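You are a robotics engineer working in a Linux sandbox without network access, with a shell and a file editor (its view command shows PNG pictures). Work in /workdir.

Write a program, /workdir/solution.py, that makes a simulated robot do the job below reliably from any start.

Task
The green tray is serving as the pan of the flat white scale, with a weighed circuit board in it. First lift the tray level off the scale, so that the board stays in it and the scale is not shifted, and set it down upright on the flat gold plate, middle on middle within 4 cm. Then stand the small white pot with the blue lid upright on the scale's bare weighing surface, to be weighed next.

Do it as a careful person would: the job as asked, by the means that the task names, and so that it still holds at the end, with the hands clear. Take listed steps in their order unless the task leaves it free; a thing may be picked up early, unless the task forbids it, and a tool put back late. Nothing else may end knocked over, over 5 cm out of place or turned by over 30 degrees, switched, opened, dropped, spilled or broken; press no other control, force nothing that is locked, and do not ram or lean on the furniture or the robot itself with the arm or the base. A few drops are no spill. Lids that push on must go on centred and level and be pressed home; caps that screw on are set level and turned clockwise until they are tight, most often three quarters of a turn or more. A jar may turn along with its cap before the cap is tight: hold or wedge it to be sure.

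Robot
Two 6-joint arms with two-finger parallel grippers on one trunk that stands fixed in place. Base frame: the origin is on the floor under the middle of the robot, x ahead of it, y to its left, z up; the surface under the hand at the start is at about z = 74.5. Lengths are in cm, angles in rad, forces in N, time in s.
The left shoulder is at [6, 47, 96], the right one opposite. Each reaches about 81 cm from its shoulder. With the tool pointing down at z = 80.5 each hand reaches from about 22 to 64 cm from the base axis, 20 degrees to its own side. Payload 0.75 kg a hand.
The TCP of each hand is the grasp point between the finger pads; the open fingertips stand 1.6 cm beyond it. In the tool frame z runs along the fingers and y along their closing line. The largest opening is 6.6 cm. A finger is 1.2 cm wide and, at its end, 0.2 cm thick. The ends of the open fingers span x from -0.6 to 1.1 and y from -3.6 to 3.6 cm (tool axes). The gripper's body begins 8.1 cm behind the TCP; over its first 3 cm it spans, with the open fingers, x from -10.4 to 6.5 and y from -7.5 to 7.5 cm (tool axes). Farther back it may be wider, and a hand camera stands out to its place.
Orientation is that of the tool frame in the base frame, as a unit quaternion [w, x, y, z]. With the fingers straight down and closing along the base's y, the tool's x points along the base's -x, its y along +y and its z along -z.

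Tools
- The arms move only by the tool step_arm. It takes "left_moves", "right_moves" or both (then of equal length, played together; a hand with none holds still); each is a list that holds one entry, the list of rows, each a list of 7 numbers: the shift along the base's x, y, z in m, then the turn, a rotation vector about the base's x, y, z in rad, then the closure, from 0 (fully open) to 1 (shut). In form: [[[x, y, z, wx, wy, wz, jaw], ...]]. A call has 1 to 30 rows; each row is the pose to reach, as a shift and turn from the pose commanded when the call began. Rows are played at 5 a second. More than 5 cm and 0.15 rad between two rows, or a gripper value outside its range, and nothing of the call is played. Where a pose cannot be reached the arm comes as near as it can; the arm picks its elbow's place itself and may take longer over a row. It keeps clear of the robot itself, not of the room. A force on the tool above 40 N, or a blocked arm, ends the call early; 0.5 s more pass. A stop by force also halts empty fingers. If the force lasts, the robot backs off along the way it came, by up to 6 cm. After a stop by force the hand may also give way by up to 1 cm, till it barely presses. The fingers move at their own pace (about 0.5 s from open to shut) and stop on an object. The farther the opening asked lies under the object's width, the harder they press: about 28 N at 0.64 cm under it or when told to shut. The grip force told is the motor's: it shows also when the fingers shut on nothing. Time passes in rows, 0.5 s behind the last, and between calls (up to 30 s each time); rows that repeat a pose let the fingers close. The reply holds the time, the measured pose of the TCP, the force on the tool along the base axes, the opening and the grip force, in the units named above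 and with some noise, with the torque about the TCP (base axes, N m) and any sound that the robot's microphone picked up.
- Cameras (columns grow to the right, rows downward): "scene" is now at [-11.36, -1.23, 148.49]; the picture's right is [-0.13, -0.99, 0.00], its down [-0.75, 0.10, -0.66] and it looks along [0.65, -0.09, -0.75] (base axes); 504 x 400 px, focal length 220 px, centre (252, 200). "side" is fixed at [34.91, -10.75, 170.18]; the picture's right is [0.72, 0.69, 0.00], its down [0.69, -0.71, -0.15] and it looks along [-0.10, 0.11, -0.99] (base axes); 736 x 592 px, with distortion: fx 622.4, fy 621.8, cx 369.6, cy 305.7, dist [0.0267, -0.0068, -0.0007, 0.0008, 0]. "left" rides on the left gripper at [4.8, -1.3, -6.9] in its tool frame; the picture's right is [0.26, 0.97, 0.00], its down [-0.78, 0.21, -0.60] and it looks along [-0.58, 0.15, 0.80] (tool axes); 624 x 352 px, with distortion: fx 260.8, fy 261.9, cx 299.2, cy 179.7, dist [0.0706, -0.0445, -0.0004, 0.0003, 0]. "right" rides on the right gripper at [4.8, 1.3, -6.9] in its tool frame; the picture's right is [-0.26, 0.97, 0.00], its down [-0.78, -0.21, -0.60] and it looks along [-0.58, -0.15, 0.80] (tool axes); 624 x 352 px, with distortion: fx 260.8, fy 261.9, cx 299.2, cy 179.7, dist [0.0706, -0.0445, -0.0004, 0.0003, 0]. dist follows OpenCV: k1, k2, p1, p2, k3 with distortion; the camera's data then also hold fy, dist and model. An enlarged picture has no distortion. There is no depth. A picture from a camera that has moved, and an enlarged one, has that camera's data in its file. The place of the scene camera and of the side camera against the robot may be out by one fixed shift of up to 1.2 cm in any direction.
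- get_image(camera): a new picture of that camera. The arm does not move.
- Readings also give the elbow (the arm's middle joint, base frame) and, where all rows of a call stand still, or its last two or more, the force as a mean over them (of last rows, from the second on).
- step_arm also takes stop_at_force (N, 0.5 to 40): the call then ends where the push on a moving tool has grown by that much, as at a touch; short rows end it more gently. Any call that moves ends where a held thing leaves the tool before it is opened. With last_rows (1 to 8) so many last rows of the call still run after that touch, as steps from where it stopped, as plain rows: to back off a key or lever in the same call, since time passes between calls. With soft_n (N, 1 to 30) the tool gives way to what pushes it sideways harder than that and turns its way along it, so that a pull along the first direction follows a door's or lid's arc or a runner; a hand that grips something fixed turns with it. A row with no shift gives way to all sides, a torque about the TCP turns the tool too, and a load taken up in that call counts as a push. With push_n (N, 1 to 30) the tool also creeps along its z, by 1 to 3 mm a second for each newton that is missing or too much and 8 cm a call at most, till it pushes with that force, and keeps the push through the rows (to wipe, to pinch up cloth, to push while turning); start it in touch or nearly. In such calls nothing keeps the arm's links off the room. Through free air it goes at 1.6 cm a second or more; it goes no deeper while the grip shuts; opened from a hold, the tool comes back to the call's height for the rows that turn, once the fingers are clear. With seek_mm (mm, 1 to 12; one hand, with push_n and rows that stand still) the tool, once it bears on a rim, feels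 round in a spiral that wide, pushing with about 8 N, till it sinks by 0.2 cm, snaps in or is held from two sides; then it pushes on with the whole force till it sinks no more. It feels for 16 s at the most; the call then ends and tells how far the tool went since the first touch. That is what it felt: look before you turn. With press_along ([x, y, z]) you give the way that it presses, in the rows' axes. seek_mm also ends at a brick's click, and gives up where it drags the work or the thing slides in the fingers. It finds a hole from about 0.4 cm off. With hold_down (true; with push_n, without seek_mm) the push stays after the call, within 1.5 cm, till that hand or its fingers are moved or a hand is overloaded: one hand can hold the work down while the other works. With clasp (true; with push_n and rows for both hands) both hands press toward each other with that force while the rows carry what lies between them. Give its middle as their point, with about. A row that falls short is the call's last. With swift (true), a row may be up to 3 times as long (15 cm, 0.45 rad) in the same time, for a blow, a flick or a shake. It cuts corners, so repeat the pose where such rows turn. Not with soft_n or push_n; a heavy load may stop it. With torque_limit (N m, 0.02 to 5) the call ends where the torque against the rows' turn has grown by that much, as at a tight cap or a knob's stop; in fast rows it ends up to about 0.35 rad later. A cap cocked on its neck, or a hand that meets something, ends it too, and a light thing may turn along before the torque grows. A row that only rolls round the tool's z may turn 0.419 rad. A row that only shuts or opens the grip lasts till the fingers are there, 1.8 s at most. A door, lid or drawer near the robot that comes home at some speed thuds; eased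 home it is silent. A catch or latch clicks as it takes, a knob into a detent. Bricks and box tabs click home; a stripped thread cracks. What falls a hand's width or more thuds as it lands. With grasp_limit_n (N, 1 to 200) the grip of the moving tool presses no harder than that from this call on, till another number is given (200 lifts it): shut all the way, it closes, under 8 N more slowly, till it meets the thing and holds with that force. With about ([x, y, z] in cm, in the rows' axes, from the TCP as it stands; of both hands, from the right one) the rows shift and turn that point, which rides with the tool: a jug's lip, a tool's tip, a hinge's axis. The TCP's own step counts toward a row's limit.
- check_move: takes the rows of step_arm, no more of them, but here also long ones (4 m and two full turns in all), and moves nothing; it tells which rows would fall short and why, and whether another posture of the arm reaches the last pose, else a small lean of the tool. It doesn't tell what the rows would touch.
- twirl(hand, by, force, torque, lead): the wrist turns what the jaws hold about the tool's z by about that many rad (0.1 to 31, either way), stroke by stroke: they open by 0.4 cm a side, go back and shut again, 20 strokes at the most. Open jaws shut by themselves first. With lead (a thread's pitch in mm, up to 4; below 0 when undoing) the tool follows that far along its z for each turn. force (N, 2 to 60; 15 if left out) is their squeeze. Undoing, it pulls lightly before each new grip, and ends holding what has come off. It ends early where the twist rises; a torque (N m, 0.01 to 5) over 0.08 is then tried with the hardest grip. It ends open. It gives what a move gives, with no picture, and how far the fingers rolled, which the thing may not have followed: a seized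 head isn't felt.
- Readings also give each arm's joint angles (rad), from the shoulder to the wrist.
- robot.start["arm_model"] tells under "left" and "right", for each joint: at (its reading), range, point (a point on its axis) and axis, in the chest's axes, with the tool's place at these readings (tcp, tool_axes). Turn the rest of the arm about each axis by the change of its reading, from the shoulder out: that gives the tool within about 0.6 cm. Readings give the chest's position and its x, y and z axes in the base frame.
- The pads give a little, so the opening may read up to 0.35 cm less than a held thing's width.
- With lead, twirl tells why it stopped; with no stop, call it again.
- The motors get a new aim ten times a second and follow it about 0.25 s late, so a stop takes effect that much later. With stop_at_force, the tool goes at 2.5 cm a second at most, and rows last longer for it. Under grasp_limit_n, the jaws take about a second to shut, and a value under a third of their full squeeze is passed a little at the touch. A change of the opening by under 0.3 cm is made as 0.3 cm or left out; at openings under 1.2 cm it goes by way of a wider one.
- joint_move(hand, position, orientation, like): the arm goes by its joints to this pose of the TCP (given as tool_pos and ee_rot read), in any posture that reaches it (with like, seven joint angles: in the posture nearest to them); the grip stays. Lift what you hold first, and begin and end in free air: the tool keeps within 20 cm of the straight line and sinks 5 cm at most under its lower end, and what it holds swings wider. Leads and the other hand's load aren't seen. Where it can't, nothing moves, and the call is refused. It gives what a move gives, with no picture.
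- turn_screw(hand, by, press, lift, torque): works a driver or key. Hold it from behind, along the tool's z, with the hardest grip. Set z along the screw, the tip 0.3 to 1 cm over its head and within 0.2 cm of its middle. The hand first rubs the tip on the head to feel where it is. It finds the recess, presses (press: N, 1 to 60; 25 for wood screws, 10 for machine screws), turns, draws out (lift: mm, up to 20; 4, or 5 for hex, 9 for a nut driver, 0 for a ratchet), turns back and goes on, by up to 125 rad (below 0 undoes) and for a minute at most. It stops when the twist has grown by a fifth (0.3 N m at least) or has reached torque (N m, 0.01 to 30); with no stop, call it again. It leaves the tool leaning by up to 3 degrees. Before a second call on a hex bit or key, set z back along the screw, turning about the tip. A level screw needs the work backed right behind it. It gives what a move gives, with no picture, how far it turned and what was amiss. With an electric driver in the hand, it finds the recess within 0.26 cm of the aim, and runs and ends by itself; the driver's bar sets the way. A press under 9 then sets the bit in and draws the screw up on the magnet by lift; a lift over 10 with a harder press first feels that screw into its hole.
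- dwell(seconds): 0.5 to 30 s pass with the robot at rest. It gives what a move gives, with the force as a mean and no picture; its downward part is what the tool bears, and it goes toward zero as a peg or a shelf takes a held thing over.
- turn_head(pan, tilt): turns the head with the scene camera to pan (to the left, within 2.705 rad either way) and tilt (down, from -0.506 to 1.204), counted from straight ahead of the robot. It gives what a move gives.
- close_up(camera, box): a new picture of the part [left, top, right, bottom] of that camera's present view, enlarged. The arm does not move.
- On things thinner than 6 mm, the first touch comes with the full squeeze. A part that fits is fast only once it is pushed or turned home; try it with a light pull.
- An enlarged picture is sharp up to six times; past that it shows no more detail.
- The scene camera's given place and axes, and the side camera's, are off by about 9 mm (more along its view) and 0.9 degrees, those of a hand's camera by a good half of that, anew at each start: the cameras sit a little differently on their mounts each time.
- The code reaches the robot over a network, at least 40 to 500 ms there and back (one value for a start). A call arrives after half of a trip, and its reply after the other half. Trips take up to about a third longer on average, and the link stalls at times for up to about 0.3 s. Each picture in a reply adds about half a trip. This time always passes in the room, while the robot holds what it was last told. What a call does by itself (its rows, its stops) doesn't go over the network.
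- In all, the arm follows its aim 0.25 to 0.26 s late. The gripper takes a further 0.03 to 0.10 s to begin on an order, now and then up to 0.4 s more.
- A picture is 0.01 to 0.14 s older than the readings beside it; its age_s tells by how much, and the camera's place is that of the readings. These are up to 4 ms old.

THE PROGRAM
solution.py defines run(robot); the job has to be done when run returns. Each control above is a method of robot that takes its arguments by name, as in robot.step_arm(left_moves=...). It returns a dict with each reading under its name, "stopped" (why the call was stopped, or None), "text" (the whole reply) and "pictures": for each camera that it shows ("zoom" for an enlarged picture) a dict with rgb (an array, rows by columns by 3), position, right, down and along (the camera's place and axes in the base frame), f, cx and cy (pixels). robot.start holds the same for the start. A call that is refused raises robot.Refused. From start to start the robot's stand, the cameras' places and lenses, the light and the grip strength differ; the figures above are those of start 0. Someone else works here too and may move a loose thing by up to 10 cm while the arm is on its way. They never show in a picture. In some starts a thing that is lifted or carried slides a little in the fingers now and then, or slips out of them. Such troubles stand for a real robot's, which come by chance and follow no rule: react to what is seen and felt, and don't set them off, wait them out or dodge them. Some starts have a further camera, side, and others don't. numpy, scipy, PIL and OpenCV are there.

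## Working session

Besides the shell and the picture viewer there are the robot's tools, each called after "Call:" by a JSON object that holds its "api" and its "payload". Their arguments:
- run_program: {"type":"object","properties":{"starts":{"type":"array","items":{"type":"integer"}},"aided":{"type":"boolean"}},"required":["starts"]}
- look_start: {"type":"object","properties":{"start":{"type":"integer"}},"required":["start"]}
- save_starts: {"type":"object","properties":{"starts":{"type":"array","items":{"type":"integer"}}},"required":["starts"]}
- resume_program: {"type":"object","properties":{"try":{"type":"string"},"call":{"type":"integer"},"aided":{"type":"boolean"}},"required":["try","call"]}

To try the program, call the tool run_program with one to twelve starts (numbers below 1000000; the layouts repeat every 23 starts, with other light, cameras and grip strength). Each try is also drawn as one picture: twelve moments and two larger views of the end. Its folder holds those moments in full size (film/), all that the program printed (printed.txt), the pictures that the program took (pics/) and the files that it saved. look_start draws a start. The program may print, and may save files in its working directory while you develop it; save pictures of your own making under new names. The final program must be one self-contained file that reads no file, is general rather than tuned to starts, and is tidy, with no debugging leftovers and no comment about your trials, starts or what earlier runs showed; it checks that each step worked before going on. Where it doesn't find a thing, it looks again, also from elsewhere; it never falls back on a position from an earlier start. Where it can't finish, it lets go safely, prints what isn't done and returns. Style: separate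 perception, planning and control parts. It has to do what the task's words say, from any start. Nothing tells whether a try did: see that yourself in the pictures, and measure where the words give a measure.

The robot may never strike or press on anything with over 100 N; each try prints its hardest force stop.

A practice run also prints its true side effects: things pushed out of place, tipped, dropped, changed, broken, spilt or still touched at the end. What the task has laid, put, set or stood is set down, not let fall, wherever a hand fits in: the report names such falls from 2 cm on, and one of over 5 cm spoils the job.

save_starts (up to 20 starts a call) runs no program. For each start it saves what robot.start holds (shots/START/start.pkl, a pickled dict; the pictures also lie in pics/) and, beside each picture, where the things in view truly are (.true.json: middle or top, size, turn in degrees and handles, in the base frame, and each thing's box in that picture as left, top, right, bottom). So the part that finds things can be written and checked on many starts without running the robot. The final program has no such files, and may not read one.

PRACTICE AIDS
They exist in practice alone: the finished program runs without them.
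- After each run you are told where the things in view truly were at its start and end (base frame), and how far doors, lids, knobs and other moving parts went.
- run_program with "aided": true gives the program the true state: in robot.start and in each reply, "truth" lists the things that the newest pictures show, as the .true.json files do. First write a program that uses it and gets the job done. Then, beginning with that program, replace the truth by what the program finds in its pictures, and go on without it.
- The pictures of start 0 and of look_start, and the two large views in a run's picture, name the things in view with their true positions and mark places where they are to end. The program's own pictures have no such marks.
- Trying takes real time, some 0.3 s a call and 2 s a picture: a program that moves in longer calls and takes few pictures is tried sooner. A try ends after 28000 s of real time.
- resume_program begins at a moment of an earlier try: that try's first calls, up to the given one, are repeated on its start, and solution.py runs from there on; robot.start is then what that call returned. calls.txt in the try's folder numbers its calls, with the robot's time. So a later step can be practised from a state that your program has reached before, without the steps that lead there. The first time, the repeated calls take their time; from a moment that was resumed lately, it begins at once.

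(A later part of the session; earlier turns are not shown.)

Call:
{"api": "run_program", "payload": {"starts": [0,1,2,4], "aided": true}}

```text
start 0: the program ran to its end; ended at 242 s after 245 calls; force stops 0; side effects: none; picture: runs/006_start0/film.png
truly, at the start (base frame, cm): green parts tray middle [42.0, 5.0, 78.8], turned -90.0 degrees; build plate middle [37.0, -16.0, 74.8], turned -90.0 degrees; parcel desiccant pot middle [37.0, 23.0, 76.9], turned -90.0 degrees; parts scale pan top [41.8, 5.0, 76.3], turned -90.0 degrees; parts scale middle [40.0, 5.0, 75.4], turned -90.0 degrees; parts scale tare button middle [31.4, -0.5, 76.4], slid to -0.0 (shut 0.0, open 0.2); circuit board middle [42.0, 5.0, 77.4], turned -90.0 degrees; desiccant pot lid middle [37.0, 23.0, 78.9], turned -90.0 degrees; vented lid middle [58.0, -0.5, 74.7], turned -97.0 degrees; vented lid middle [61.0, -9.5, 74.7], turned -101.0 degrees; rough large casing middle [60.1, -27.1, 78.5], turned 93.0 degrees; small casing middle [60.0, 10.0, 76.8], turned -99.0 degrees; small casing middle [59.0, 20.0, 76.8], turned -86.0 degrees
truly, at the end (base frame, cm): green parts tray middle [39.0, -16.0, 77.2], turned -90.0 degrees; build plate middle [37.0, -16.0, 74.8], turned -90.0 degrees; parcel desiccant pot middle [37.7, 4.8, 78.7], turned -90.0 degrees; parts scale pan top [41.8, 5.0, 76.3], turned -90.0 degrees; parts scale middle [40.0, 5.0, 75.4], turned -90.0 degrees; circuit board middle [39.0, -15.9, 75.8], turned -90.0 degrees; desiccant pot lid middle [37.7, 4.8, 80.7], turned -90.0 degrees; rough large casing middle [60.1, -27.1, 78.5], turned 93.0 degrees; sanding block middle [57.0, -45.0, 76.0], turned -5.0 degrees; prepared casing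 middle [59.0, 35.5, 76.8], turned 3.0 degrees; parts scale tare button middle [31.4, -0.5, 76.4], slid to -0.0 (shut 0.0, open 0.2); small casing middle [59.0, 20.0, 76.8], turned -86.0 degrees; prepared casing middle [58.5, 50.5, 76.8], turned -2.0 degrees
truly, parts that move: parts scale tare button slides from 0 (shut) to 2 (open) mm: -0 at the start, -0 to -0 on the way, -0 at the end
NOT DONE pot

start 1: the program ran to its end; ended at 271 s after 271 calls; force stops 0; side effects: none; picture: runs/006_start1/film.png
truly, at the start (base frame, cm): green parts tray middle [42.0, 10.0, 78.8], turned -90.0 degrees; build plate middle [37.0, -11.0, 74.8], turned -90.0 degrees; parcel desiccant pot middle [37.0, 28.0, 76.9], turned -90.0 degrees; parts scale pan top [41.8, 10.0, 76.3], turned -90.0 degrees; parts scale middle [40.0, 10.0, 75.4], turned -90.0 degrees; parts scale tare button middle [31.4, 4.5, 76.4], slid to -0.0 (shut 0.0, open 0.2); desiccant pot lid middle [37.0, 28.0, 78.9], turned -90.0 degrees; circuit board middle [42.0, 10.0, 77.4], turned -90.0 degrees; rough large casing middle [60.1, -22.1, 78.5], turned 93.0 degrees; vented lid middle [61.0, -4.5, 74.7], turned -101.0 degrees; vented lid middle [58.0, 4.5, 74.7], turned -97.0 degrees; small casing middle [59.0, 25.0, 76.8], turned -86.0 degrees; small casing middle [60.0, 15.0, 76.8], turned -99.0 degrees; prepared casing middle [59.0, 40.5, 76.8], turned 3.0 degrees
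truly, at the end (base frame, cm): green parts tray middle [39.0, -11.2, 77.2], turned -90.0 degrees; build plate middle [37.0, -11.0, 74.8], turned -90.0 degrees; parcel desiccant pot middle [38.6, 9.1, 78.7], turned -91.0 degrees; parts scale pan top [41.8, 10.0, 76.3], turned -90.0 degrees; parts scale middle [40.0, 10.0, 75.4], turned -90.0 degrees; desiccant pot lid middle [38.6, 9.1, 80.7], turned -91.0 degrees; circuit board middle [39.0, -11.3, 75.8], turned -90.0 degrees; sanding block middle [57.0, -40.0, 76.0], turned -5.0 degrees; parts scale tare button middle [31.4, 4.5, 76.4], slid to -0.0 (shut 0.0, open 0.2); rough large casing middle [60.1, -22.1, 78.5], turned 93.0 degrees; prepared casing middle [59.0, 40.5, 76.8], turned 3.0 degrees; small casing middle [59.0, 25.0, 76.8], turned -86.0 degrees; small casing middle [60.0, 15.0, 76.8], turned -99.0 degrees; prepared casing middle [58.5, 55.5, 76.8], turned -2.0 degrees; wiping cloth middle [60.4, -55.5, 74.8], its own corners [[55.0, -50.5, 74.6], [54.8, -51.0, 74.8], [55.0, -51.1, 75.0], [55.3, -50.7, 75.2]], 27% lying open
truly, parts that move: parts scale tare button slides from 0 (shut) to 2 (open) mm: -0 at the start, -0 to -0 on the way, -0 at the end
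NOT DONE pot

start 2: the program ran to its end; ended at 247 s after 273 calls; force stops 0; side effects: none; picture: runs/006_start2/film.png
truly, at the start (base frame, cm): green parts tray middle [37.0, 5.0, 78.8], turned -90.0 degrees; build plate middle [32.0, -16.0, 74.8], turned -90.0 degrees; parcel desiccant pot middle [32.0, 23.0, 76.9], turned -90.0 degrees; parts scale pan top [36.8, 5.0, 76.3], turned -90.0 degrees; parts scale middle [35.0, 5.0, 75.4], turned -90.0 degrees; parts scale tare button middle [26.4, -0.5, 76.4], slid to -0.0 (shut 0.0, open 0.2); circuit board middle [37.0, 5.0, 77.4], turned -90.0 degrees; desiccant pot lid middle [32.0, 23.0, 78.9], turned -90.0 degrees; rough large casing middle [55.2, -27.0, 78.5], turned 93.0 degrees; vented lid middle [56.0, -9.5, 74.7], turned -101.0 degrees; vented lid middle [53.0, -0.5, 74.7], turned -97.0 degrees; small casing middle [55.0, 10.0, 76.8], turned -99.0 degrees; small casing middle [54.0, 20.0, 76.8], turned -86.0 degrees; rubber stamp middle [69.5, -12.5, 78.4], turned -90.0 degrees; prepared casing middle [54.0, 35.5, 76.8], turned 3.0 degrees; sanding block middle [52.0, -45.0, 76.0], turned -5.0 degrees
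truly, at the end (base frame, cm): green parts tray middle [33.8, -16.1, 77.2], turned -90.0 degrees; build plate middle [32.0, -16.0, 74.8], turned -90.0 degrees; parcel desiccant pot middle [33.2, 4.7, 78.7], turned -99.0 degrees; parts scale pan top [36.8, 5.0, 76.3], turned -90.0 degrees; parts scale middle [35.0, 5.0, 75.4], turned -90.0 degrees; circuit board middle [33.8, -16.1, 75.8], turned -90.0 degrees; rough large casing middle [55.2, -27.0, 78.5], turned 93.0 degrees; sanding block middle [52.0, -45.0, 76.0], turned -5.0 degrees; prepared casing middle [54.0, 35.5, 76.8], turned 3.0 degrees; desiccant pot lid middle [33.2, 4.7, 80.7], turned -99.0 degrees; small casing middle [54.0, 20.0, 76.8], turned -86.0 degrees; prepared casing middle [53.5, 50.5, 76.8], turned -2.0 degrees; parts scale tare button middle [26.4, -0.5, 76.4], slid to -0.0 (shut 0.0, open 0.2); small casing middle [55.0, 10.0, 76.8], turned -99.0 degrees; vented lid middle [56.0, -9.5, 74.7], turned -101.0 degrees; wiping cloth middle [55.4, -60.4, 74.8], its own corners [[50.0, -55.5, 74.6], [49.8, -56.0, 74.8], [50.1, -56.1, 75.0], [50.3, -55.6, 75.2]], 27% lying open
truly, parts that move: parts scale tare button slides from 0 (shut) to 2 (open) mm: -0 at the start, -0 to -0 on the way, -0 at the end
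NOT DONE pot

start 4: the program ran to its end; ended at 295 s after 261 calls; force stops 0; side effects: none; picture: runs/006_start4/film.png
truly, at the start (base frame, cm): green parts tray middle [42.0, 10.0, 78.8], turned -90.0 degrees; build plate middle [37.0, -11.0, 74.8], turned -90.0 degrees; parcel desiccant pot middle [37.0, 28.0, 76.9], turned -90.0 degrees; parts scale pan top [41.8, 10.0, 76.3], turned -90.0 degrees; parts scale middle [40.0, 10.0, 75.4], turned -90.0 degrees; parts scale tare button middle [31.4, 4.5, 76.4], slid to -0.0 (shut 0.0, open 0.2); circuit board middle [42.0, 10.0, 77.4], turned -90.0 degrees; desiccant pot lid middle [37.0, 28.0, 78.9], turned -90.0 degrees; vented lid middle [58.0, 4.5, 74.7], turned -97.0 degrees; vented lid middle [61.0, -4.5, 74.7], turned -101.0 degrees; prepared casing middle [59.0, 40.5, 76.8], turned 3.0 degrees; rough large casing middle [60.2, -22.0, 78.5], turned 93.0 degrees; small casing middle [59.0, 25.0, 76.8], turned -86.0 degrees; prepared casing middle [58.5, 55.5, 76.8], turned -2.0 degrees; small casing middle [60.0, 15.0, 76.8], turned -99.0 degrees; press power switch middle [75.5, 38.7, 79.0], turned to -12.0 degrees (shut -12.0, open 12.0)
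truly, at the end (base frame, cm): green parts tray middle [39.1, -11.5, 77.2], turned -90.0 degrees; build plate middle [37.0, -11.0, 74.8], turned -90.0 degrees; parcel desiccant pot middle [38.1, 9.4, 78.7], turned -93.0 degrees; parts scale pan top [41.8, 10.0, 76.3], turned -90.0 degrees; parts scale middle [40.0, 10.0, 75.4], turned -90.0 degrees; desiccant pot lid middle [38.1, 9.4, 80.7], turned -93.0 degrees; circuit board middle [39.0, -11.6, 75.8], turned -90.0 degrees; sanding block middle [57.0, -40.0, 76.0], turned -5.0 degrees; parts scale tare button middle [31.4, 4.5, 76.4], slid to -0.0 (shut 0.0, open 0.2); rough large casing middle [60.2, -22.0, 78.5], turned 93.0 degrees; prepared casing middle [59.0, 40.5, 76.8], turned 3.0 degrees; small casing middle [59.0, 25.0, 76.8], turned -86.0 degrees; small casing middle [60.0, 15.0, 76.8], turned -99.0 degrees; prepared casing middle [58.5, 55.5, 76.8], turned -2.0 degrees; wiping cloth middle [60.4, -55.4, 74.8], its own corners [[55.0, -50.5, 74.6], [54.8, -51.0, 74.8], [55.1, -51.1, 75.0], [55.3, -50.6, 75.2]], 27% lying open
truly, parts that move: parts scale tare button slides from 0 (shut) to 2 (open) mm: -0 at the start, -0 to -0 on the way, -0 at the end; press power switch turns from -12 (shut) to 12 (open) degrees: -12 at the start, -12 to -12 on the way, -12 at the end
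NOT DONE pot
```

```bash
cd /workdir && ls && wc -l src/* && cat src/a_head.py src/b_fit.py
```

```text
common.py
fing.py
fing2.py
geo.py
geo2.py
geo3.py
geo4.py
geo5.py
mk.sh
mont.py
my
pics
runs
shots
show.py
solution.py
src
start0
summ.py
t_find.py
   93 src/a_head.py
  200 src/b_fit.py
   82 src/c_find.py
   89 src/d_plan.py
   39 src/dbg.py
  272 src/e_arm.py
   39 src/x1.py
  814 total
"""Move the green tray from the scale to the gold plate, then stand the pot on the scale.

Lengths are in cm, angles in rad, forces in N. A pose is a 4 x 4 matrix. The origin of each
thing is the middle of its underside, with z up.
"""
from dataclasses import dataclass, field
from itertools import product
from typing import Callable

import cv2
import numpy as np
from scipy.ndimage import map_coordinates, uniform_filter1d
from scipy.spatial.transform import Rotation


class Trouble(Exception):
    """A step did not go as planned; the robot has to let go and look again."""


# ----------------------------------------------------------------------------------------
# Geometry
# ----------------------------------------------------------------------------------------

UP = np.array([0.0, 0.0, 1.0])


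def make_pose(position=(0, 0, 0), turn=(0, 0, 0)):
    pose = np.eye(4)
    pose[:3, :3] = Rotation.from_rotvec(np.array(turn, float)).as_matrix()
    pose[:3, 3] = position
    return pose


def inverse(pose):
    return np.linalg.inv(pose)


def transform(pose, points):
    return np.asarray(points, float) @ pose[:3, :3].T + pose[:3, 3]


def shifted(pose, shift):
    return make_pose(shift) @ pose


def difference(start, end):
    """Shift and turn, in base axes, that lead from one pose to another."""
    turn = Rotation.from_matrix(end[:3, :3] @ start[:3, :3].T).as_rotvec()
    return end[:3, 3] - start[:3, 3], turn


def stepped(pose, shift, turn):
    """The pose after a shift, and a turn about its own origin, both in base axes."""
    moved = make_pose(turn=turn) @ pose
    moved[:3, 3] = pose[:3, 3] + shift
    return moved


def yaw_of(pose):
    return np.arctan2(pose[1, 0] - pose[0, 1], pose[0, 0] + pose[1, 1])


def tilt_of(pose):
    return np.arccos(np.clip(pose[2, 2], -1, 1))


def level_pose(position, yaw=0.0):
    return make_pose(position, yaw * UP)


def flat_distance(a, b):
    return np.linalg.norm(a[:2, 3] - b[:2, 3])


def angle_between(a, b):
    return np.arccos(np.clip((np.sum(a[:3, :3] * b[:3, :3]) - 1) / 2, -1, 1))


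def ring(length, width, radius, z):
    """Points round a level rectangle with rounded corners."""
    quarters = []
    for quarter, (sx, sy) in enumerate([(1, 1), (-1, 1), (-1, -1), (1, -1)]):
        angle = (quarter + np.linspace(0, 1, 13)) * np.pi / 2
        quarters.append(np.c_[sx * (length / 2 - radius) + radius * np.cos(angle),
                              sy * (width / 2 - radius) + radius * np.sin(angle),
                              np.full(len(angle), z)])
    return np.vstack(quarters)


def circle(radius, z):
    return ring(2 * radius, 2 * radius, radius, z)


# ----------------------------------------------------------------------------------------
# Perception: pictures, colours and the shapes of the things
# ----------------------------------------------------------------------------------------

class View:
    """A picture with its lens and its camera's pose in a chosen frame."""

    def __init__(self, picture, pose=None):
        self.rgb = cv2.GaussianBlur(np.asarray(picture["rgb"], np.float32), (0, 0), 0.7)
        self.size = np.array(self.rgb.shape[1::-1])
        self.focal = np.array([picture["f"], picture.get("fy", picture["f"])])
        self.centre = np.array([picture["cx"], picture["cy"]]) - 0.5
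        self.dist = np.asarray(picture.get("dist", np.zeros(5)), float)
        self.pose = camera_pose(picture) if pose is None else pose
        self.light = self.rgb.max(axis=2)
        logs = np.log(self.rgb + 6)
        self.red = logs[..., 0] - logs[..., 1]
        self.blue = logs[..., 2] - logs[..., 1]

    def project(self, points):
        """Pixels of points, and whether each lies in the picture."""
        local = transform(inverse(self.pose), points)
        depth = np.maximum(local[..., 2], 1e-3)
        x, y = np.clip(local[..., 0] / depth, -9, 9), np.clip(local[..., 1] / depth, -9, 9)
        k1, k2, p1, p2, k3 = self.dist
        r2 = x * x + y * y
        bent = np.minimum(r2, 2.3)  # the lens polynomial holds only within the picture
        gain = 1 + bent * (k1 + bent * (k2 + bent * k3))
        pixels = np.stack([x * gain + 2 * p1 * x * y + p2 * (r2 + 2 * x * x),
                           y * gain + 2 * p2 * x * y + p1 * (r2 + 2 * y * y)], axis=-1)
        pixels = pixels * self.focal + self.centre
        return pixels, np.all((pixels > 3) & (pixels < self.size - 4), axis=-1)


def camera_pose(picture):
    axes = np.column_stack([picture["right"], picture["down"], picture["along"]])
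    return make_pose(picture["position"], Rotation.from_matrix(axes).as_rotvec())


def sample(layer, pixels):
    return map_coordinates(layer, [pixels[..., 1], pixels[..., 0]], order=1, mode="nearest")


def ramp(values, low, high):
    return np.clip((values - low) / (high - low), 0, 1)


def greenness(view):
    return ramp(-view.red, 0.1, 0.3) * ramp(-view.blue, 0.08, 0.2) * ramp(view.light, 10, 25)


def goldness(view):
    return ramp(-view.blue, 0.33, 0.62) * ramp(view.red, -0.05, 0.08) * ramp(view.light, 25, 50)


def blueness(view):
    return ramp(view.blue, 0.15, 0.45) * ramp(view.light, 25, 50)


def whiteness(view):
    bright = np.percentile(view.light, 95)
    tint = np.maximum(np.abs(view.red - view.blue), np.abs(view.red))
    return ramp(-tint, -0.22, -0.1) * ramp(view.light, 0.45 * bright, 0.65 * bright)


def darkness(view):
    return ramp(-view.light, -110, -50) * (1 - greenness(view))


@dataclass(eq=False)
class Shape:
    """A thing, known by a part of one colour: the convex hull of its points."""
    name: str
    colour: Callable
    points: np.ndarray
    plain_points: np.ndarray = field(default_factory=lambda: np.empty((0, 3)))

    @property
    def size(self):
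        return np.ptp(self.points[:, :2], axis=0)

    @property
    def height(self):
        return self.points[:, 2].max()

    def lowest(self, pose):
        return transform(pose, np.vstack([self.points, self.plain_points]))[:, 2].min()

    def outline(self, pose, eye):
        """Points of the outline as seen from an eye above it, and the way it runs there."""
        rays = transform(pose, self.points) - eye
        flat = rays[:, :2] / np.maximum(-rays[:, 2:], 0.05)
        hull = self.points[cv2.convexHull(np.float32(1000 * flat), returnPoints=False)[:, 0]]
        return walk(np.vstack([hull, hull[:1]]), self.size.max() / 45)


def walk(path, spacing):
    """Evenly spaced points along a path of straight pieces, and its direction at each."""
    pieces = np.diff(path, axis=0)
    lengths = np.linalg.norm(pieces, axis=1) + 1e-9
    ends = np.cumsum(lengths)
    marks = np.arange(spacing / 2, ends[-1], spacing)
    piece = np.searchsorted(ends, marks)
    directions = pieces[piece] / lengths[piece, None]
    return path[piece + 1] - (ends[piece] - marks)[:, None] * directions, directions


class Fingertips:
    """The outline of the ends of the wide open fingers, in the tool frame."""
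    colour = staticmethod(darkness)
    path = np.array([[1.15, 4.53, -0.52], [0.69, 3.6, 1.68], [0.69, 3.3, 1.68],
                     [-0.26, 3.3, 1.68], [-1.18, 3.555, -0.82]])

    def outline(self, pose, eye):
        halves = walk(self.path, 0.12), walk(self.path[::-1] * [1, -1, 1], 0.12)
        return [np.vstack(part) for part in zip(*halves)]


BENCH_Z = 74.5
TRAY = Shape("green tray", greenness, np.vstack([
    ring(16, 17, 1.2, 5), ring(15.1, 16.1, 1.2, 0.75), ring(14.95, 15.95, 1.13, 0.43),
    ring(14.55, 15.55, 0.93, 0.18), ring(13.6, 14.6, 0.45, 0)]))
PLATE = Shape("gold plate", goldness, ring(20, 20, 0.05, 0.15))
SCALE = Shape("scale", whiteness, np.vstack([ring(22, 17, 2, 1.8), ring(22, 17, 2, 1.2)]))
POT = Shape("pot", blueness, np.vstack([circle(2.11, 5.1), circle(2.195, 5), circle(2.195, 3.14)]),
            np.vstack([circle(2.3, 0), circle(2.6, 0.4), circle(2.6, 1.7), circle(2, 3)]))


# ----------------------------------------------------------------------------------------
# Perception: fitting a shape's outline to the edges in a picture
# ----------------------------------------------------------------------------------------

@dataclass
class Fit:
    pose: np.ndarray
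    support: float  # share of the outline in view that lies on an edge of the right colour


def outline_in(view, shape, pose):
    """The outline's points that are in view, their pixels and their outward normals."""
    points, directions = shape.outline(pose, view.pose[:3, 3])
    pixels, seen = view.project(transform(pose, points))
    along = view.project(transform(pose, points + 0.01 * directions))[0] - pixels
    along /= np.linalg.norm(along, axis=1, keepdims=True) + 1e-12
    return points[seen], pixels[seen], np.c_[-along[:, 1], along[:, 0]][seen]


def find_edges(view, colour, pixels, normals, reach):
    """How far along each normal the colour ends, and whether it does so within reach."""
    offsets = np.arange(-reach - 6, reach + 6.1, 0.5)
    lines = pixels[:, None] + offsets[:, None] * normals[:, None]
    inside = uniform_filter1d(sample(colour, lines), 5, axis=1)
    fall = np.roll(inside, 5, axis=1) - np.roll(inside, -5, axis=1)
    fall *= np.abs(offsets) <= reach
    rough = np.argmax(fall * (1 - 0.4 * np.abs(offsets) / reach), axis=1)
    rgb = np.stack([sample(view.rgb[..., c], lines) for c in range(3)], axis=-1)
    rows = np.arange(len(pixels))
    contrast = rgb[rows, rough + 5] - rgb[rows, rough - 5]
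    contrast -= 0.95 * contrast.mean(axis=1, keepdims=True)  # hue places an edge better than shade
    change = np.einsum("nkc,nc->nk", np.gradient(rgb, axis=1), contrast)
    change *= np.abs(offsets - offsets[rough, None]) <= 3
    weight = np.maximum(change - 0.5 * change.max(axis=1, keepdims=True), 0) + 1e-9
    return weight @ offsets / weight.sum(axis=1), fall[rows, rough] > 0.3


def fit_outline(view, shape, guess, shift_doubt, turn_doubt, reach):
    """The pose near a guess at which the shape's outline lies best on the picture's edges.

    The doubts say how far the guess may be off along and about the frame's axes; reach is
    how many pixels from the guessed outline an edge is looked for at first.
    """
    colour = shape.colour(view)
    doubt = np.r_[np.broadcast_to(shift_doubt, 3), np.broadcast_to(turn_doubt, 3)]
    stiffness = np.diag(1 / doubt ** 2)
    change, support = np.zeros(6), 0.0

    def posed(values):
        return stepped(guess, values[:3], values[3:])

    for span in np.ceil(np.r_[np.geomspace(reach, 3, 7), 3]):
        points, pixels, normals = outline_in(view, shape, posed(change))
        if len(points) < 12:
            return Fit(guess, 0.0)
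        offsets, found = find_edges(view, colour, pixels, normals, span)

        def misses(values):
            moved = view.project(transform(posed(values), points))[0]
            return np.sum((moved - pixels) * normals, axis=1) - offsets

        for slack in np.array([0.6, 0.4, 0.3]) * span:
            miss = misses(change)
            slopes = np.column_stack([(misses(change + step) - miss) / 1e-4
                                      for step in 1e-4 * np.eye(6)])
            weighed = slopes.T * (found / (1 + (miss / slack) ** 2) ** 2 / (2 * slack) ** 2)
            change -= np.linalg.solve(weighed @ slopes + stiffness,
                                      weighed @ miss + stiffness @ change)
        support = np.mean(found & (np.abs(misses(change)) < 1.5))
    return Fit(posed(change), float(support))
```

```bash
cd /workdir && cat src/c_find.py src/d_plan.py
```

```text
# ----------------------------------------------------------------------------------------
# Perception: finding the things
# ----------------------------------------------------------------------------------------

MAP_CELL = 0.5


def likely_poses(view, shape, count=3):
    """Level poses at which a map of the bench shows a patch of the shape's colour and size."""
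    x, y = np.meshgrid(np.arange(8, 76, MAP_CELL), np.arange(-66, 66, MAP_CELL), indexing="ij")
    z = BENCH_Z + (shape.points[:, 2].min() + shape.height) / 2
    pixels, seen = view.project(np.dstack([x, y, np.full_like(x, z)]))
    patch = np.float32(sample(shape.colour(view), pixels) * seen)
    cover = np.float32(sample(np.maximum(greenness(view), darkness(view)), pixels) * seen)
    hopeful = np.maximum(patch, 0.25 * cover)  # the tray or an arm may hide a part of it
    half = int((np.linalg.norm(shape.size) / 2 + 4) / MAP_CELL)
    cells = MAP_CELL * np.dstack(np.mgrid[-half:half + 1, -half:half + 1])
    yaws, scores = np.radians(np.arange(-90, 90, 7.5)), []
    for yaw in yaws:
        beyond = (np.abs(cells @ level_pose(0, yaw)[:2, :2]) - shape.size / 2).max(axis=2)
        core, band = np.float32(beyond < 0), np.float32((beyond > 0) & (beyond < 3))
        scores.append(cv2.filter2D(hopeful, -1, core / core.sum())
                      - cv2.filter2D(patch, -1, band / band.sum()))
    score, best_yaw = np.max(scores, axis=0), yaws[np.argmax(scores, axis=0)]
    poses = []
    while len(poses) < count and score.max() > 0.28:
        at = np.unravel_index(np.argmax(score), score.shape)
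        poses.append(level_pose([x[at], y[at], BENCH_Z], best_yaw[at]))
        score[np.hypot(x - x[at], y - y[at]) < 0.6 * shape.size.max() + 2] = 0
    return poses


class Eyes:
    """Measures things with a camera on the head or in the room."""

    def __init__(self, robot):
        self.robot = robot
        self.camera = "scene"
        self.overview = View(robot.start["pictures"]["scene"])

    def look_round(self):
        self.overview = View(self.robot.get_image(camera=self.camera)["pictures"][self.camera])

    def look_closely(self, shape, pose, margin=3.0):
        """An enlarged picture of the place where a thing is thought to be."""
        around = ring(*(shape.size + 2 * margin), margin, 0)
        around = np.vstack([around, around + shape.height * UP])
        pixels = self.overview.project(transform(pose, around))[0]
        size = self.overview.size
        extent = size * np.clip(np.max(np.ptp(pixels, axis=0) / size), 1 / 6, 1)
        corner = np.clip((pixels.min(axis=0) + pixels.max(axis=0) - extent) / 2, 0, size - extent)
        box = [int(edge) for edge in (*corner, *(corner + extent))]
        return View(self.robot.close_up(camera=self.camera, box=box)["pictures"]["zoom"])

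    def find(self, shape):
        """The pose of a thing anywhere on the bench, or None."""
        self.look_round()
        fits = [fit_outline(self.overview, shape, pose, [3, 3, 1.5], [0.05, 0.05, 0.3], 8)
                for pose in likely_poses(self.overview, shape)]
        for rough in sorted(fits, key=lambda fit: -fit.support):
            pose = self.track(shape, rough.pose)
            if pose is not None:
                return pose
        return None

    def track(self, shape, guess):
        """The pose of a thing that is near the guess, or None."""
        view = self.look_closely(shape, guess)
        fit = fit_outline(view, shape, guess, 2, 0.12, 25)
        if fit.support < 0.45:
            return None
        return display_to_front(view, fit.pose) if shape is SCALE else fit.pose


def display_to_front(view, scale):
    """The scale's pose, turned so that its display and its button lie toward -x."""
    strip = np.array([[x, y, SCALE.height] for x in (-9, -8, -7) for y in np.linspace(-6, 6, 25)])
    white = whiteness(view)
    return min((scale, scale @ level_pose(0, np.pi)),
               key=lambda pose: sample(white, view.project(transform(pose, strip))[0]).mean())


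# ----------------------------------------------------------------------------------------
# Planning
# ----------------------------------------------------------------------------------------

FINGERS_DOWN = make_pose(turn=[0, np.pi, 0])
WIDE_OPEN = 6.6
WALL_SLOPE = 0.1
PAN_MIDDLE = np.array([1.8, 0.0, SCALE.height])  # the weighing surface, behind the display


def tray_grips():
    """Tool poses, in the tray's frame, that pinch the middle of a wall."""
    for quarter, flip, lean in product(range(4), (0, np.pi), (0, 0.2, -0.2, 0.4, -0.4)):
        wall = make_pose([0, 0.33 - TRAY.size[1 - quarter % 2] / 2, 3.6], [WALL_SLOPE, 0, 0])
        yield (level_pose(0, quarter * np.pi / 2) @ wall @ make_pose(turn=[0, lean, 0])
               @ level_pose(0, flip) @ FINGERS_DOWN)


def pot_grips():
    """Tool poses, in the pot's frame, that close across its middle."""
    for yaw, lean in product(np.radians(range(0, 360, 15)), (0, 0.25, -0.25)):
        yield (level_pose(3.6 * UP, yaw) @ make_pose(turn=[0, lean, 0]) @ FINGERS_DOWN
               @ make_pose([-0.2, 0, -1.2]))


def tray_goal(tray, plate):
    """The tray on the middle of the plate, squared to it by the smallest turn."""
    quarters = np.round(yaw_of(inverse(plate) @ tray) / (np.pi / 2))
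    return plate @ level_pose(PLATE.height * UP, quarters * np.pi / 2)


def pot_goal(pot, scale):
    return scale @ level_pose(PAN_MIDDLE, yaw_of(inverse(scale) @ pot))


@dataclass
class Step:
    """One thing to be set on another, and how it is to be handled."""
    thing: Shape
    base: Shape
    goal: Callable
    grips: Callable
    look_from: tuple  # where the hand's camera has a good view, in the gripping tool's axes
    depth: float  # how far behind the grip the fingers are clear of the thing
    opening: float
    squeeze: float
    held_width: tuple
    tolerance: float


STEPS = [
    Step(TRAY, PLATE, tray_goal, tray_grips, look_from=(5, 0, -14), depth=4.5, opening=3.4,
         squeeze=200, held_width=(0.1, 0.9), tolerance=2.5),
    Step(POT, SCALE, pot_goal, pot_grips, look_from=(4, 0, -10), depth=3.3, opening=WIDE_OPEN,
         squeeze=18, held_width=(3.6, 5.6), tolerance=2.5),
]


def spare_reach(model, chest, tool):
    """How much farther the arm's wrist could get from its shoulder with the tool there."""
    shoulder, elbow, wrist = (np.array(model["point"][joint]) for joint in (1, 3, 5))
    length = np.linalg.norm(elbow - shoulder) + np.linalg.norm(wrist - elbow)
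    needed = transform(tool, -np.linalg.norm(model["tcp"] - wrist) * UP)
    return length - np.linalg.norm(needed - chest - shoulder)


def plan_grip(start, step, thing, goal):
    """The arm and the grip that keep the hand most upright and well within reach."""
    def cost(choice):
        side, grip = choice
        tools = thing @ grip @ make_pose(step.look_from), thing @ grip, goal @ grip
        spare = min(spare_reach(start["arm_model"][side], start["chest position"], tool)
                    for tool in tools)
        awkward = sum(angle_between(tool, FINGERS_DOWN) + tilt_of(tool @ FINGERS_DOWN) ** 2
                      for tool in tools[1:])
        return awkward + 0.3 * max(0, 3.5 - spare) ** 2 - 0.01 * spare

    return min(product(("left", "right"), step.grips()), key=cost)


def is_in_place(step, thing, goal):
    return (flat_distance(thing, goal) < step.tolerance
            and abs(thing[2, 3] - goal[2, 3]) < 1.0 and tilt_of(inverse(goal) @ thing) < 0.1)


def parking_pose(side):
    return shifted(FINGERS_DOWN, [30, 34 if side == "left" else -34, BENCH_Z + 24])
```

```bash
cd /workdir && cat src/e_arm.py src/dbg.py mk.sh show.py common.py
```

```text
# ----------------------------------------------------------------------------------------
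# Control: one arm
# ----------------------------------------------------------------------------------------

ROW_TIME = 0.2
MAX_ROWS = 30
FAST, STEADY, SLOW = 14.0, 7.0, 4.0  # cm a second
TRAVEL_Z = BENCH_Z + 15


class Arm:
    """An arm whose readings are put right by what its own camera sees."""

    def __init__(self, robot, side):
        self.robot, self.side = robot, side
        self.reading = robot.start
        self.opening = WIDE_OPEN
        self.error = np.zeros(3), np.zeros(3)
        self.mount = inverse(self.read_pose) @ camera_pose(robot.start["pictures"][side])
        self.mount_known = False

    @property
    def read_pose(self):
        w, x, y, z = self.reading[f"{self.side}_ee_rot"]
        return make_pose(self.reading[f"{self.side}_tool_pos"],
                         Rotation.from_quat([x, y, z, w]).as_rotvec())

    @property
    def pose(self):
        return stepped(self.read_pose, *self.error)

    @property
    def width(self):
        return self.reading[f"{self.side}_width"]

    @property
    def upward_force(self):
        return self.reading[f"{self.side}_force"][2]

    def move_by(self, shift=(0, 0, 0), turn=(0, 0, 0), speed=FAST, rest=1, **options):
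        """A straight move that starts and ends softly."""
        count = max(np.linalg.norm(shift) / (speed * ROW_TIME), np.linalg.norm(turn) / 0.09, 1)
        shares = np.linspace(0, 1, int(np.ceil(count)) + 1)
        shares = np.r_[shares ** 2 * (3 - 2 * shares), np.ones(rest)]
        for first in range(1, len(shares), MAX_ROWS):
            part = shares[first:first + MAX_ROWS] - shares[first - 1]
            rows = np.c_[np.outer(part, np.r_[np.divide(shift, 100), turn]),
                         np.full(len(part), 1 - self.opening / WIDE_OPEN)]
            self.reading = self.robot.step_arm(**{f"{self.side}_moves": [rows.tolist()]}, **options)
            if self.reading["stopped"]:
                raise Trouble(f"the {self.side} arm was stopped: {self.reading['stopped']}")

    def move_to(self, target, speed=FAST, within=np.inf):
        """Goes to a pose, making up for what the soft joints fall short; gives the miss."""
        for _ in range(3):
            self.move_by(*difference(self.pose, target), speed)
            miss = np.linalg.norm(difference(self.pose, target)[0])
            if miss < within or self.upward_force > BLOCKED_FORCE:
                break
        return miss

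    def set_opening(self, opening, **options):
        self.opening = opening
        self.move_by(rest=2, **options)

    def rise(self):
        if self.pose[2, 3] < TRAVEL_Z - 3:
            self.move_to(shifted(self.pose, (TRAVEL_Z - self.pose[2, 3]) * UP), within=3)

    def park(self):
        self.rise()
        self.opening = WIDE_OPEN
        if flat_distance(self.pose, parking_pose(self.side)) > 5:
            self.move_to(parking_pose(self.side))

    def look(self):
        """The view of the hand's camera, placed by where it sees the fingertips."""
        picture = self.robot.get_image(camera=self.side)["pictures"][self.side]
        if not self.mount_known and self.width > WIDE_OPEN - 0.1:
            fit = fit_outline(View(picture, self.mount), Fingertips(), np.eye(4), 0.6, 0.006, 30)
            if fit.support > 0.6:
                self.mount, self.mount_known = inverse(fit.pose) @ self.mount, True
        return View(picture, self.pose @ self.mount)

    def correct(self, seen, known):
        """Takes note that a thing which the hand sees at one pose is known to be at another."""
        self.error = difference(self.read_pose, known @ inverse(seen) @ self.pose)


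# ----------------------------------------------------------------------------------------
# Control: taking a thing, carrying it and setting it down
# ----------------------------------------------------------------------------------------

BLOCKED_FORCE = 20.0
CLEARANCE = 1.5
ATTEMPTS = 6


class Transfer:
    """One attempt at a step. It raises Trouble as soon as a check fails."""

    def __init__(self, eyes, arm, step, thing, base, grip):
        self.eyes, self.arm, self.step = eyes, arm, step
        self.shape, self.thing, self.base, self.grip = step.thing, thing, base, grip
        self.in_hand = inverse(grip)

    @property
    def held(self):
        return self.arm.pose @ self.in_hand

    def approach(self):
        arm, tool = self.arm, self.thing @ self.grip
        arm.opening = WIDE_OPEN
        arm.move_to(tool @ make_pose(self.step.look_from))
        self.check_unmoved(self.eyes.track(self.shape, self.thing))
        self.sight(2.0, 0.08, 45, least_support=0.5)
        if not arm.mount_known:
            raise Trouble(f"the {arm.side} camera does not see the fingertips")
        arm.opening = self.step.opening
        arm.move_to(tool @ make_pose(-self.step.depth * UP), within=0.8)
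        self.check_unmoved(self.observe(self.thing))
        self.sight(0.5, 0.01, 20, least_support=0.3)
        if arm.move_to(tool, SLOW, within=0.35) > 0.8:
            raise Trouble(f"the fingers did not get round the {self.shape.name}")
        self.check_unmoved(self.observe(self.thing))

    def sight(self, shift_doubt, turn_doubt, reach, least_support):
        if self.shape is POT:
            turn_doubt = 0.002
        fit = fit_outline(self.arm.look(), self.shape, self.thing, shift_doubt, turn_doubt, reach)
        if fit.support < least_support:
            raise Trouble(f"the hand does not see the {self.shape.name} where it was")
        self.arm.correct(fit.pose, self.thing)

    def observe(self, guess):
        if self.shape is TRAY:
            return self.eyes.track(TRAY, guess)
        fit = fit_outline(self.arm.look(), POT, guess, 1.0, [0.1, 0.1, 0.002], 35)
        return fit.pose if fit.support > 0.5 else None

    def check_unmoved(self, seen):
        if seen is None or flat_distance(seen, self.thing) > 1.5:
            raise Trouble(f"the {self.shape.name} is no longer where it was")

    def check_hold(self):
        thinnest, thickest = self.step.held_width
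        seen = self.observe(self.held)
        if seen is None or not thinnest < self.arm.width < thickest:
            raise Trouble(f"the {self.shape.name} is not in the fingers")
        self.in_hand = inverse(self.arm.pose) @ seen

    def take(self):
        self.arm.set_opening(0, grasp_limit_n=self.step.squeeze)
        self.check_hold()

    def bring_to(self, pose, speed):
        self.arm.move_to(pose @ inverse(self.in_hand), speed)
        self.check_hold()

    def lift(self):
        goal = self.step.goal(self.held, self.base)
        self.height = max(self.thing[2, 3], goal[2, 3]) + CLEARANCE
        raised = goal @ level_pose(0, yaw_of(inverse(goal) @ self.held))
        raised[:3, 3] = *self.held[:2, 3], self.height + 0.3
        for _ in range(6):
            self.bring_to(raised, SLOW)
            if self.shape.lowest(self.held) > self.height - 0.6:
                return
        raise Trouble(f"the {self.shape.name} does not come up")

    def carry(self):
        for stride in [3] + [8] * 10:
            seen = self.eyes.track(self.step.base, self.base)
            if seen is None:
                seen = self.eyes.find(self.step.base)
            if seen is not None:
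                self.base = seen
            above = self.step.goal(self.held, self.base)
            above[2, 3] = self.height
            distance = flat_distance(self.held, above)
            if distance < 1.2:
                return
            shift, turn = difference(above, self.held)
            left = max(0, 1 - stride / distance)
            self.bring_to(stepped(above, left * shift * (1 - UP), left * turn * UP), STEADY)
        raise Trouble(f"the arm does not get over the {self.step.base.name}")

    def set_down(self):
        goal = self.step.goal(self.held, self.base)
        for _ in range(3):
            if self.held[2, 3] - goal[2, 3] > 1.2:
                self.bring_to(shifted(goal, 0.7 * UP), SLOW)
        self.lower(goal[2, 3])

    def lower(self, floor):
        for _ in range(24):
            before = self.arm.pose[2, 3]
            self.arm.move_by(-0.4 * UP, speed=SLOW)
            stalled = before - self.arm.pose[2, 3] < 0.15
            near = self.shape.lowest(self.held) < floor + 0.4
            if stalled and (near or self.arm.upward_force > BLOCKED_FORCE):
                self.arm.move_by(0.7 * UP, speed=SLOW)
                return
        raise Trouble(f"the {self.shape.name} does not touch down")

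    def release(self):
        self.arm.set_opening(self.step.opening)
        self.arm.move_to(self.arm.pose @ make_pose(-(self.step.depth + 3) * UP), STEADY, within=3)

    def run(self):
        try:
            self.approach()
            self.take()
            self.lift()
            self.carry()
            self.set_down()
        except Trouble:
            if self.arm.opening == 0 and self.arm.width > self.step.held_width[0]:
                self.arm.set_opening(0)
                if self.arm.width > self.step.held_width[0]:
                    self.lower(self.base[2, 3])
            raise
        finally:
            self.release()


class Job:
    def __init__(self, robot):
        self.robot = robot
        self.eyes = Eyes(robot)
        self.arms = {side: Arm(robot, side) for side in ("left", "right")}

    def locate(self, shape):
        pose = self.eyes.find(shape)
        if pose is None:
            for arm in self.arms.values():
                arm.park()
            pose = self.eyes.find(shape)
        if pose is None:
            raise Trouble(f"the {shape.name} is not to be seen")
        return pose

    def do(self, step):
        for attempt in range(ATTEMPTS + 1):
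            try:
                base, thing = self.locate(step.base), self.locate(step.thing)
                if step.thing is POT:
                    local = (inverse(base) @ thing)[:3, 3]
                    on_scale = np.all(np.abs(local[:2]) < SCALE.size / 2)
                    print("pot local", local, tilt_of(inverse(base) @ thing))
                    thing = base @ level_pose([*local[:2], SCALE.height * on_scale])
                goal = step.goal(thing, base)
                if is_in_place(step, thing, goal):
                    return True
                if attempt == ATTEMPTS:
                    break
                side, grip = plan_grip(self.robot.start, step, thing, goal)
                self.arms["left" if side == "right" else "right"].park()
                Transfer(self.eyes, self.arms[side], step, thing, base, grip).run()
                self.arms[side].park()
            except Trouble as trouble:
                print(f"Looking again: {trouble}.")
        return False


def run(robot):
    job = Job(robot)
    for step in STEPS:
        if not job.do(step):
            print("NOT DONE", step.thing.name)
            return
    print("Done.")


import pickle as _pk, time as _tm
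np.set_printoptions(precision=2,suppress=True,linewidth=200)
_LOG=[];_TR={}
def fmt(p): return f"{p[:3,3].round(2)} r{np.degrees(Rotation.from_matrix(p[:3,:3]).as_rotvec()).round(1)}"
class _Spy:
    def __init__(s,r): s._r=r; s.start=r.start; s.Refused=r.Refused
    def __getattr__(s,n):
        f=getattr(s._r,n)
        def g(**k):
            r=f(**k); t=''
            for x in r.get('truth') or []:
                if x['name'] in('green parts tray','parcel desiccant pot','parts scale','build plate'):
                    v=f"{x['centre']} y{x['yaw']:.0f} t{x['tilt']} z{x['foot_top_z'][0]}"
                    if _TR.get(x['name'])!=v: t+=f" TRUE {x['name'].split()[-1]} {v}"; _TR[x['name']]=v
            if n=='step_arm':
                h='left' if 'left_moves' in k else 'right'; m=np.array(k[h+'_moves'][0][-1]); q=r[h+'_ee_rot']
                w=np.degrees((Rotation.from_quat([*q[1:],q[0]])*Rotation.from_quat([0,1,0,0]).inv()).as_rotvec())
                print(f"{r['clock']:5.1f} {h[0]} by {(m[:3]*100).round(1)} {np.degrees(m[3:6]).round(0)} -> {r[h+'_tool_pos']} {w.round(1)} F{np.round(r[h+'_force'])} w{r[h+'_width']} g{r[h+'_finger_force']}",*[f'{a}={b}' for a,b in k.items() if 'moves' not in a],r['stopped'] or '',*[f'{x}:{r[x]}' for x in r if x not in s.start and 'allow' not in x and 'mean' not in x],t)
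            elif t or n not in('get_image','close_up'): print('     ',n,t)
            if r.get('pictures'): _LOG.append((n,k,r))
            return r
        return g
_fo=fit_outline
def fit_outline(view,shape,guess,*a,**k):
    f=_fo(view,shape,guess,*a,**k)
    if view.focal[0]>400 or view.dist.any(): print(f"        fit {getattr(shape,'name','fingers')} {'hand' if view.dist.any() else 'zoom'} #{len(_LOG)-1} {fmt(f.pose)} s{f.support:.2f}")
    return f
_run=run
def run(robot):
    import io,contextlib
    buf=io.StringIO()
    try:
        with contextlib.redirect_stdout(buf): _run(_Spy(robot))
    finally:
        open('trace.txt','w').write(buf.getvalue()); print(*[l for l in buf.getvalue().splitlines() if l[:1].isupper()],sep='\n')
        if SAVE: _pk.dump(_LOG,open('log.pkl','wb'))
SAVE=True
#!/bin/sh
cd /workdir; cat src/a_head.py src/b_fit.py src/c_find.py src/d_plan.py src/e_arm.py "$@" > solution.py; python3 -c "import solution"
import sys,glob,cv2,os
from mont import montage
run=sys.argv[1]; pat=sys.argv[2]; cols=int(sys.argv[3]) if len(sys.argv)>3 else 3
fs=sorted(sum([glob.glob(f'{run}/pics/{p}.png') for p in pat.split(',')],[]))
ims=[(os.path.basename(f),cv2.imread(f)[...,::-1]) for f in fs]
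w=max(i.shape[1] for _,i in ims);h=max(i.shape[0] for _,i in ims)
s=min(1,1900/(cols*w))
montage(ims,cols,int(w*s),int(h*s),sys.argv[4] if len(sys.argv)>4 else 'my/m.png')
import pickle,json,glob,numpy as np,cv2
def load(s):
    d=pickle.load(open(f'shots/{s}/start.pkl','rb'))
    T={}
    for f in glob.glob(f'shots/{s}/pics/*.true.json'):
        for t in json.load(open(f))['things']: T[t['name']]=t
    return d,T
def proj(c,p):
    d=np.array(p)-c['position']; z=d@c['along']; return np.stack([c['cx']+c['f']*(d@c['right'])/z,c['cy']+c['f']*(d@c['down'])/z],-1)
```

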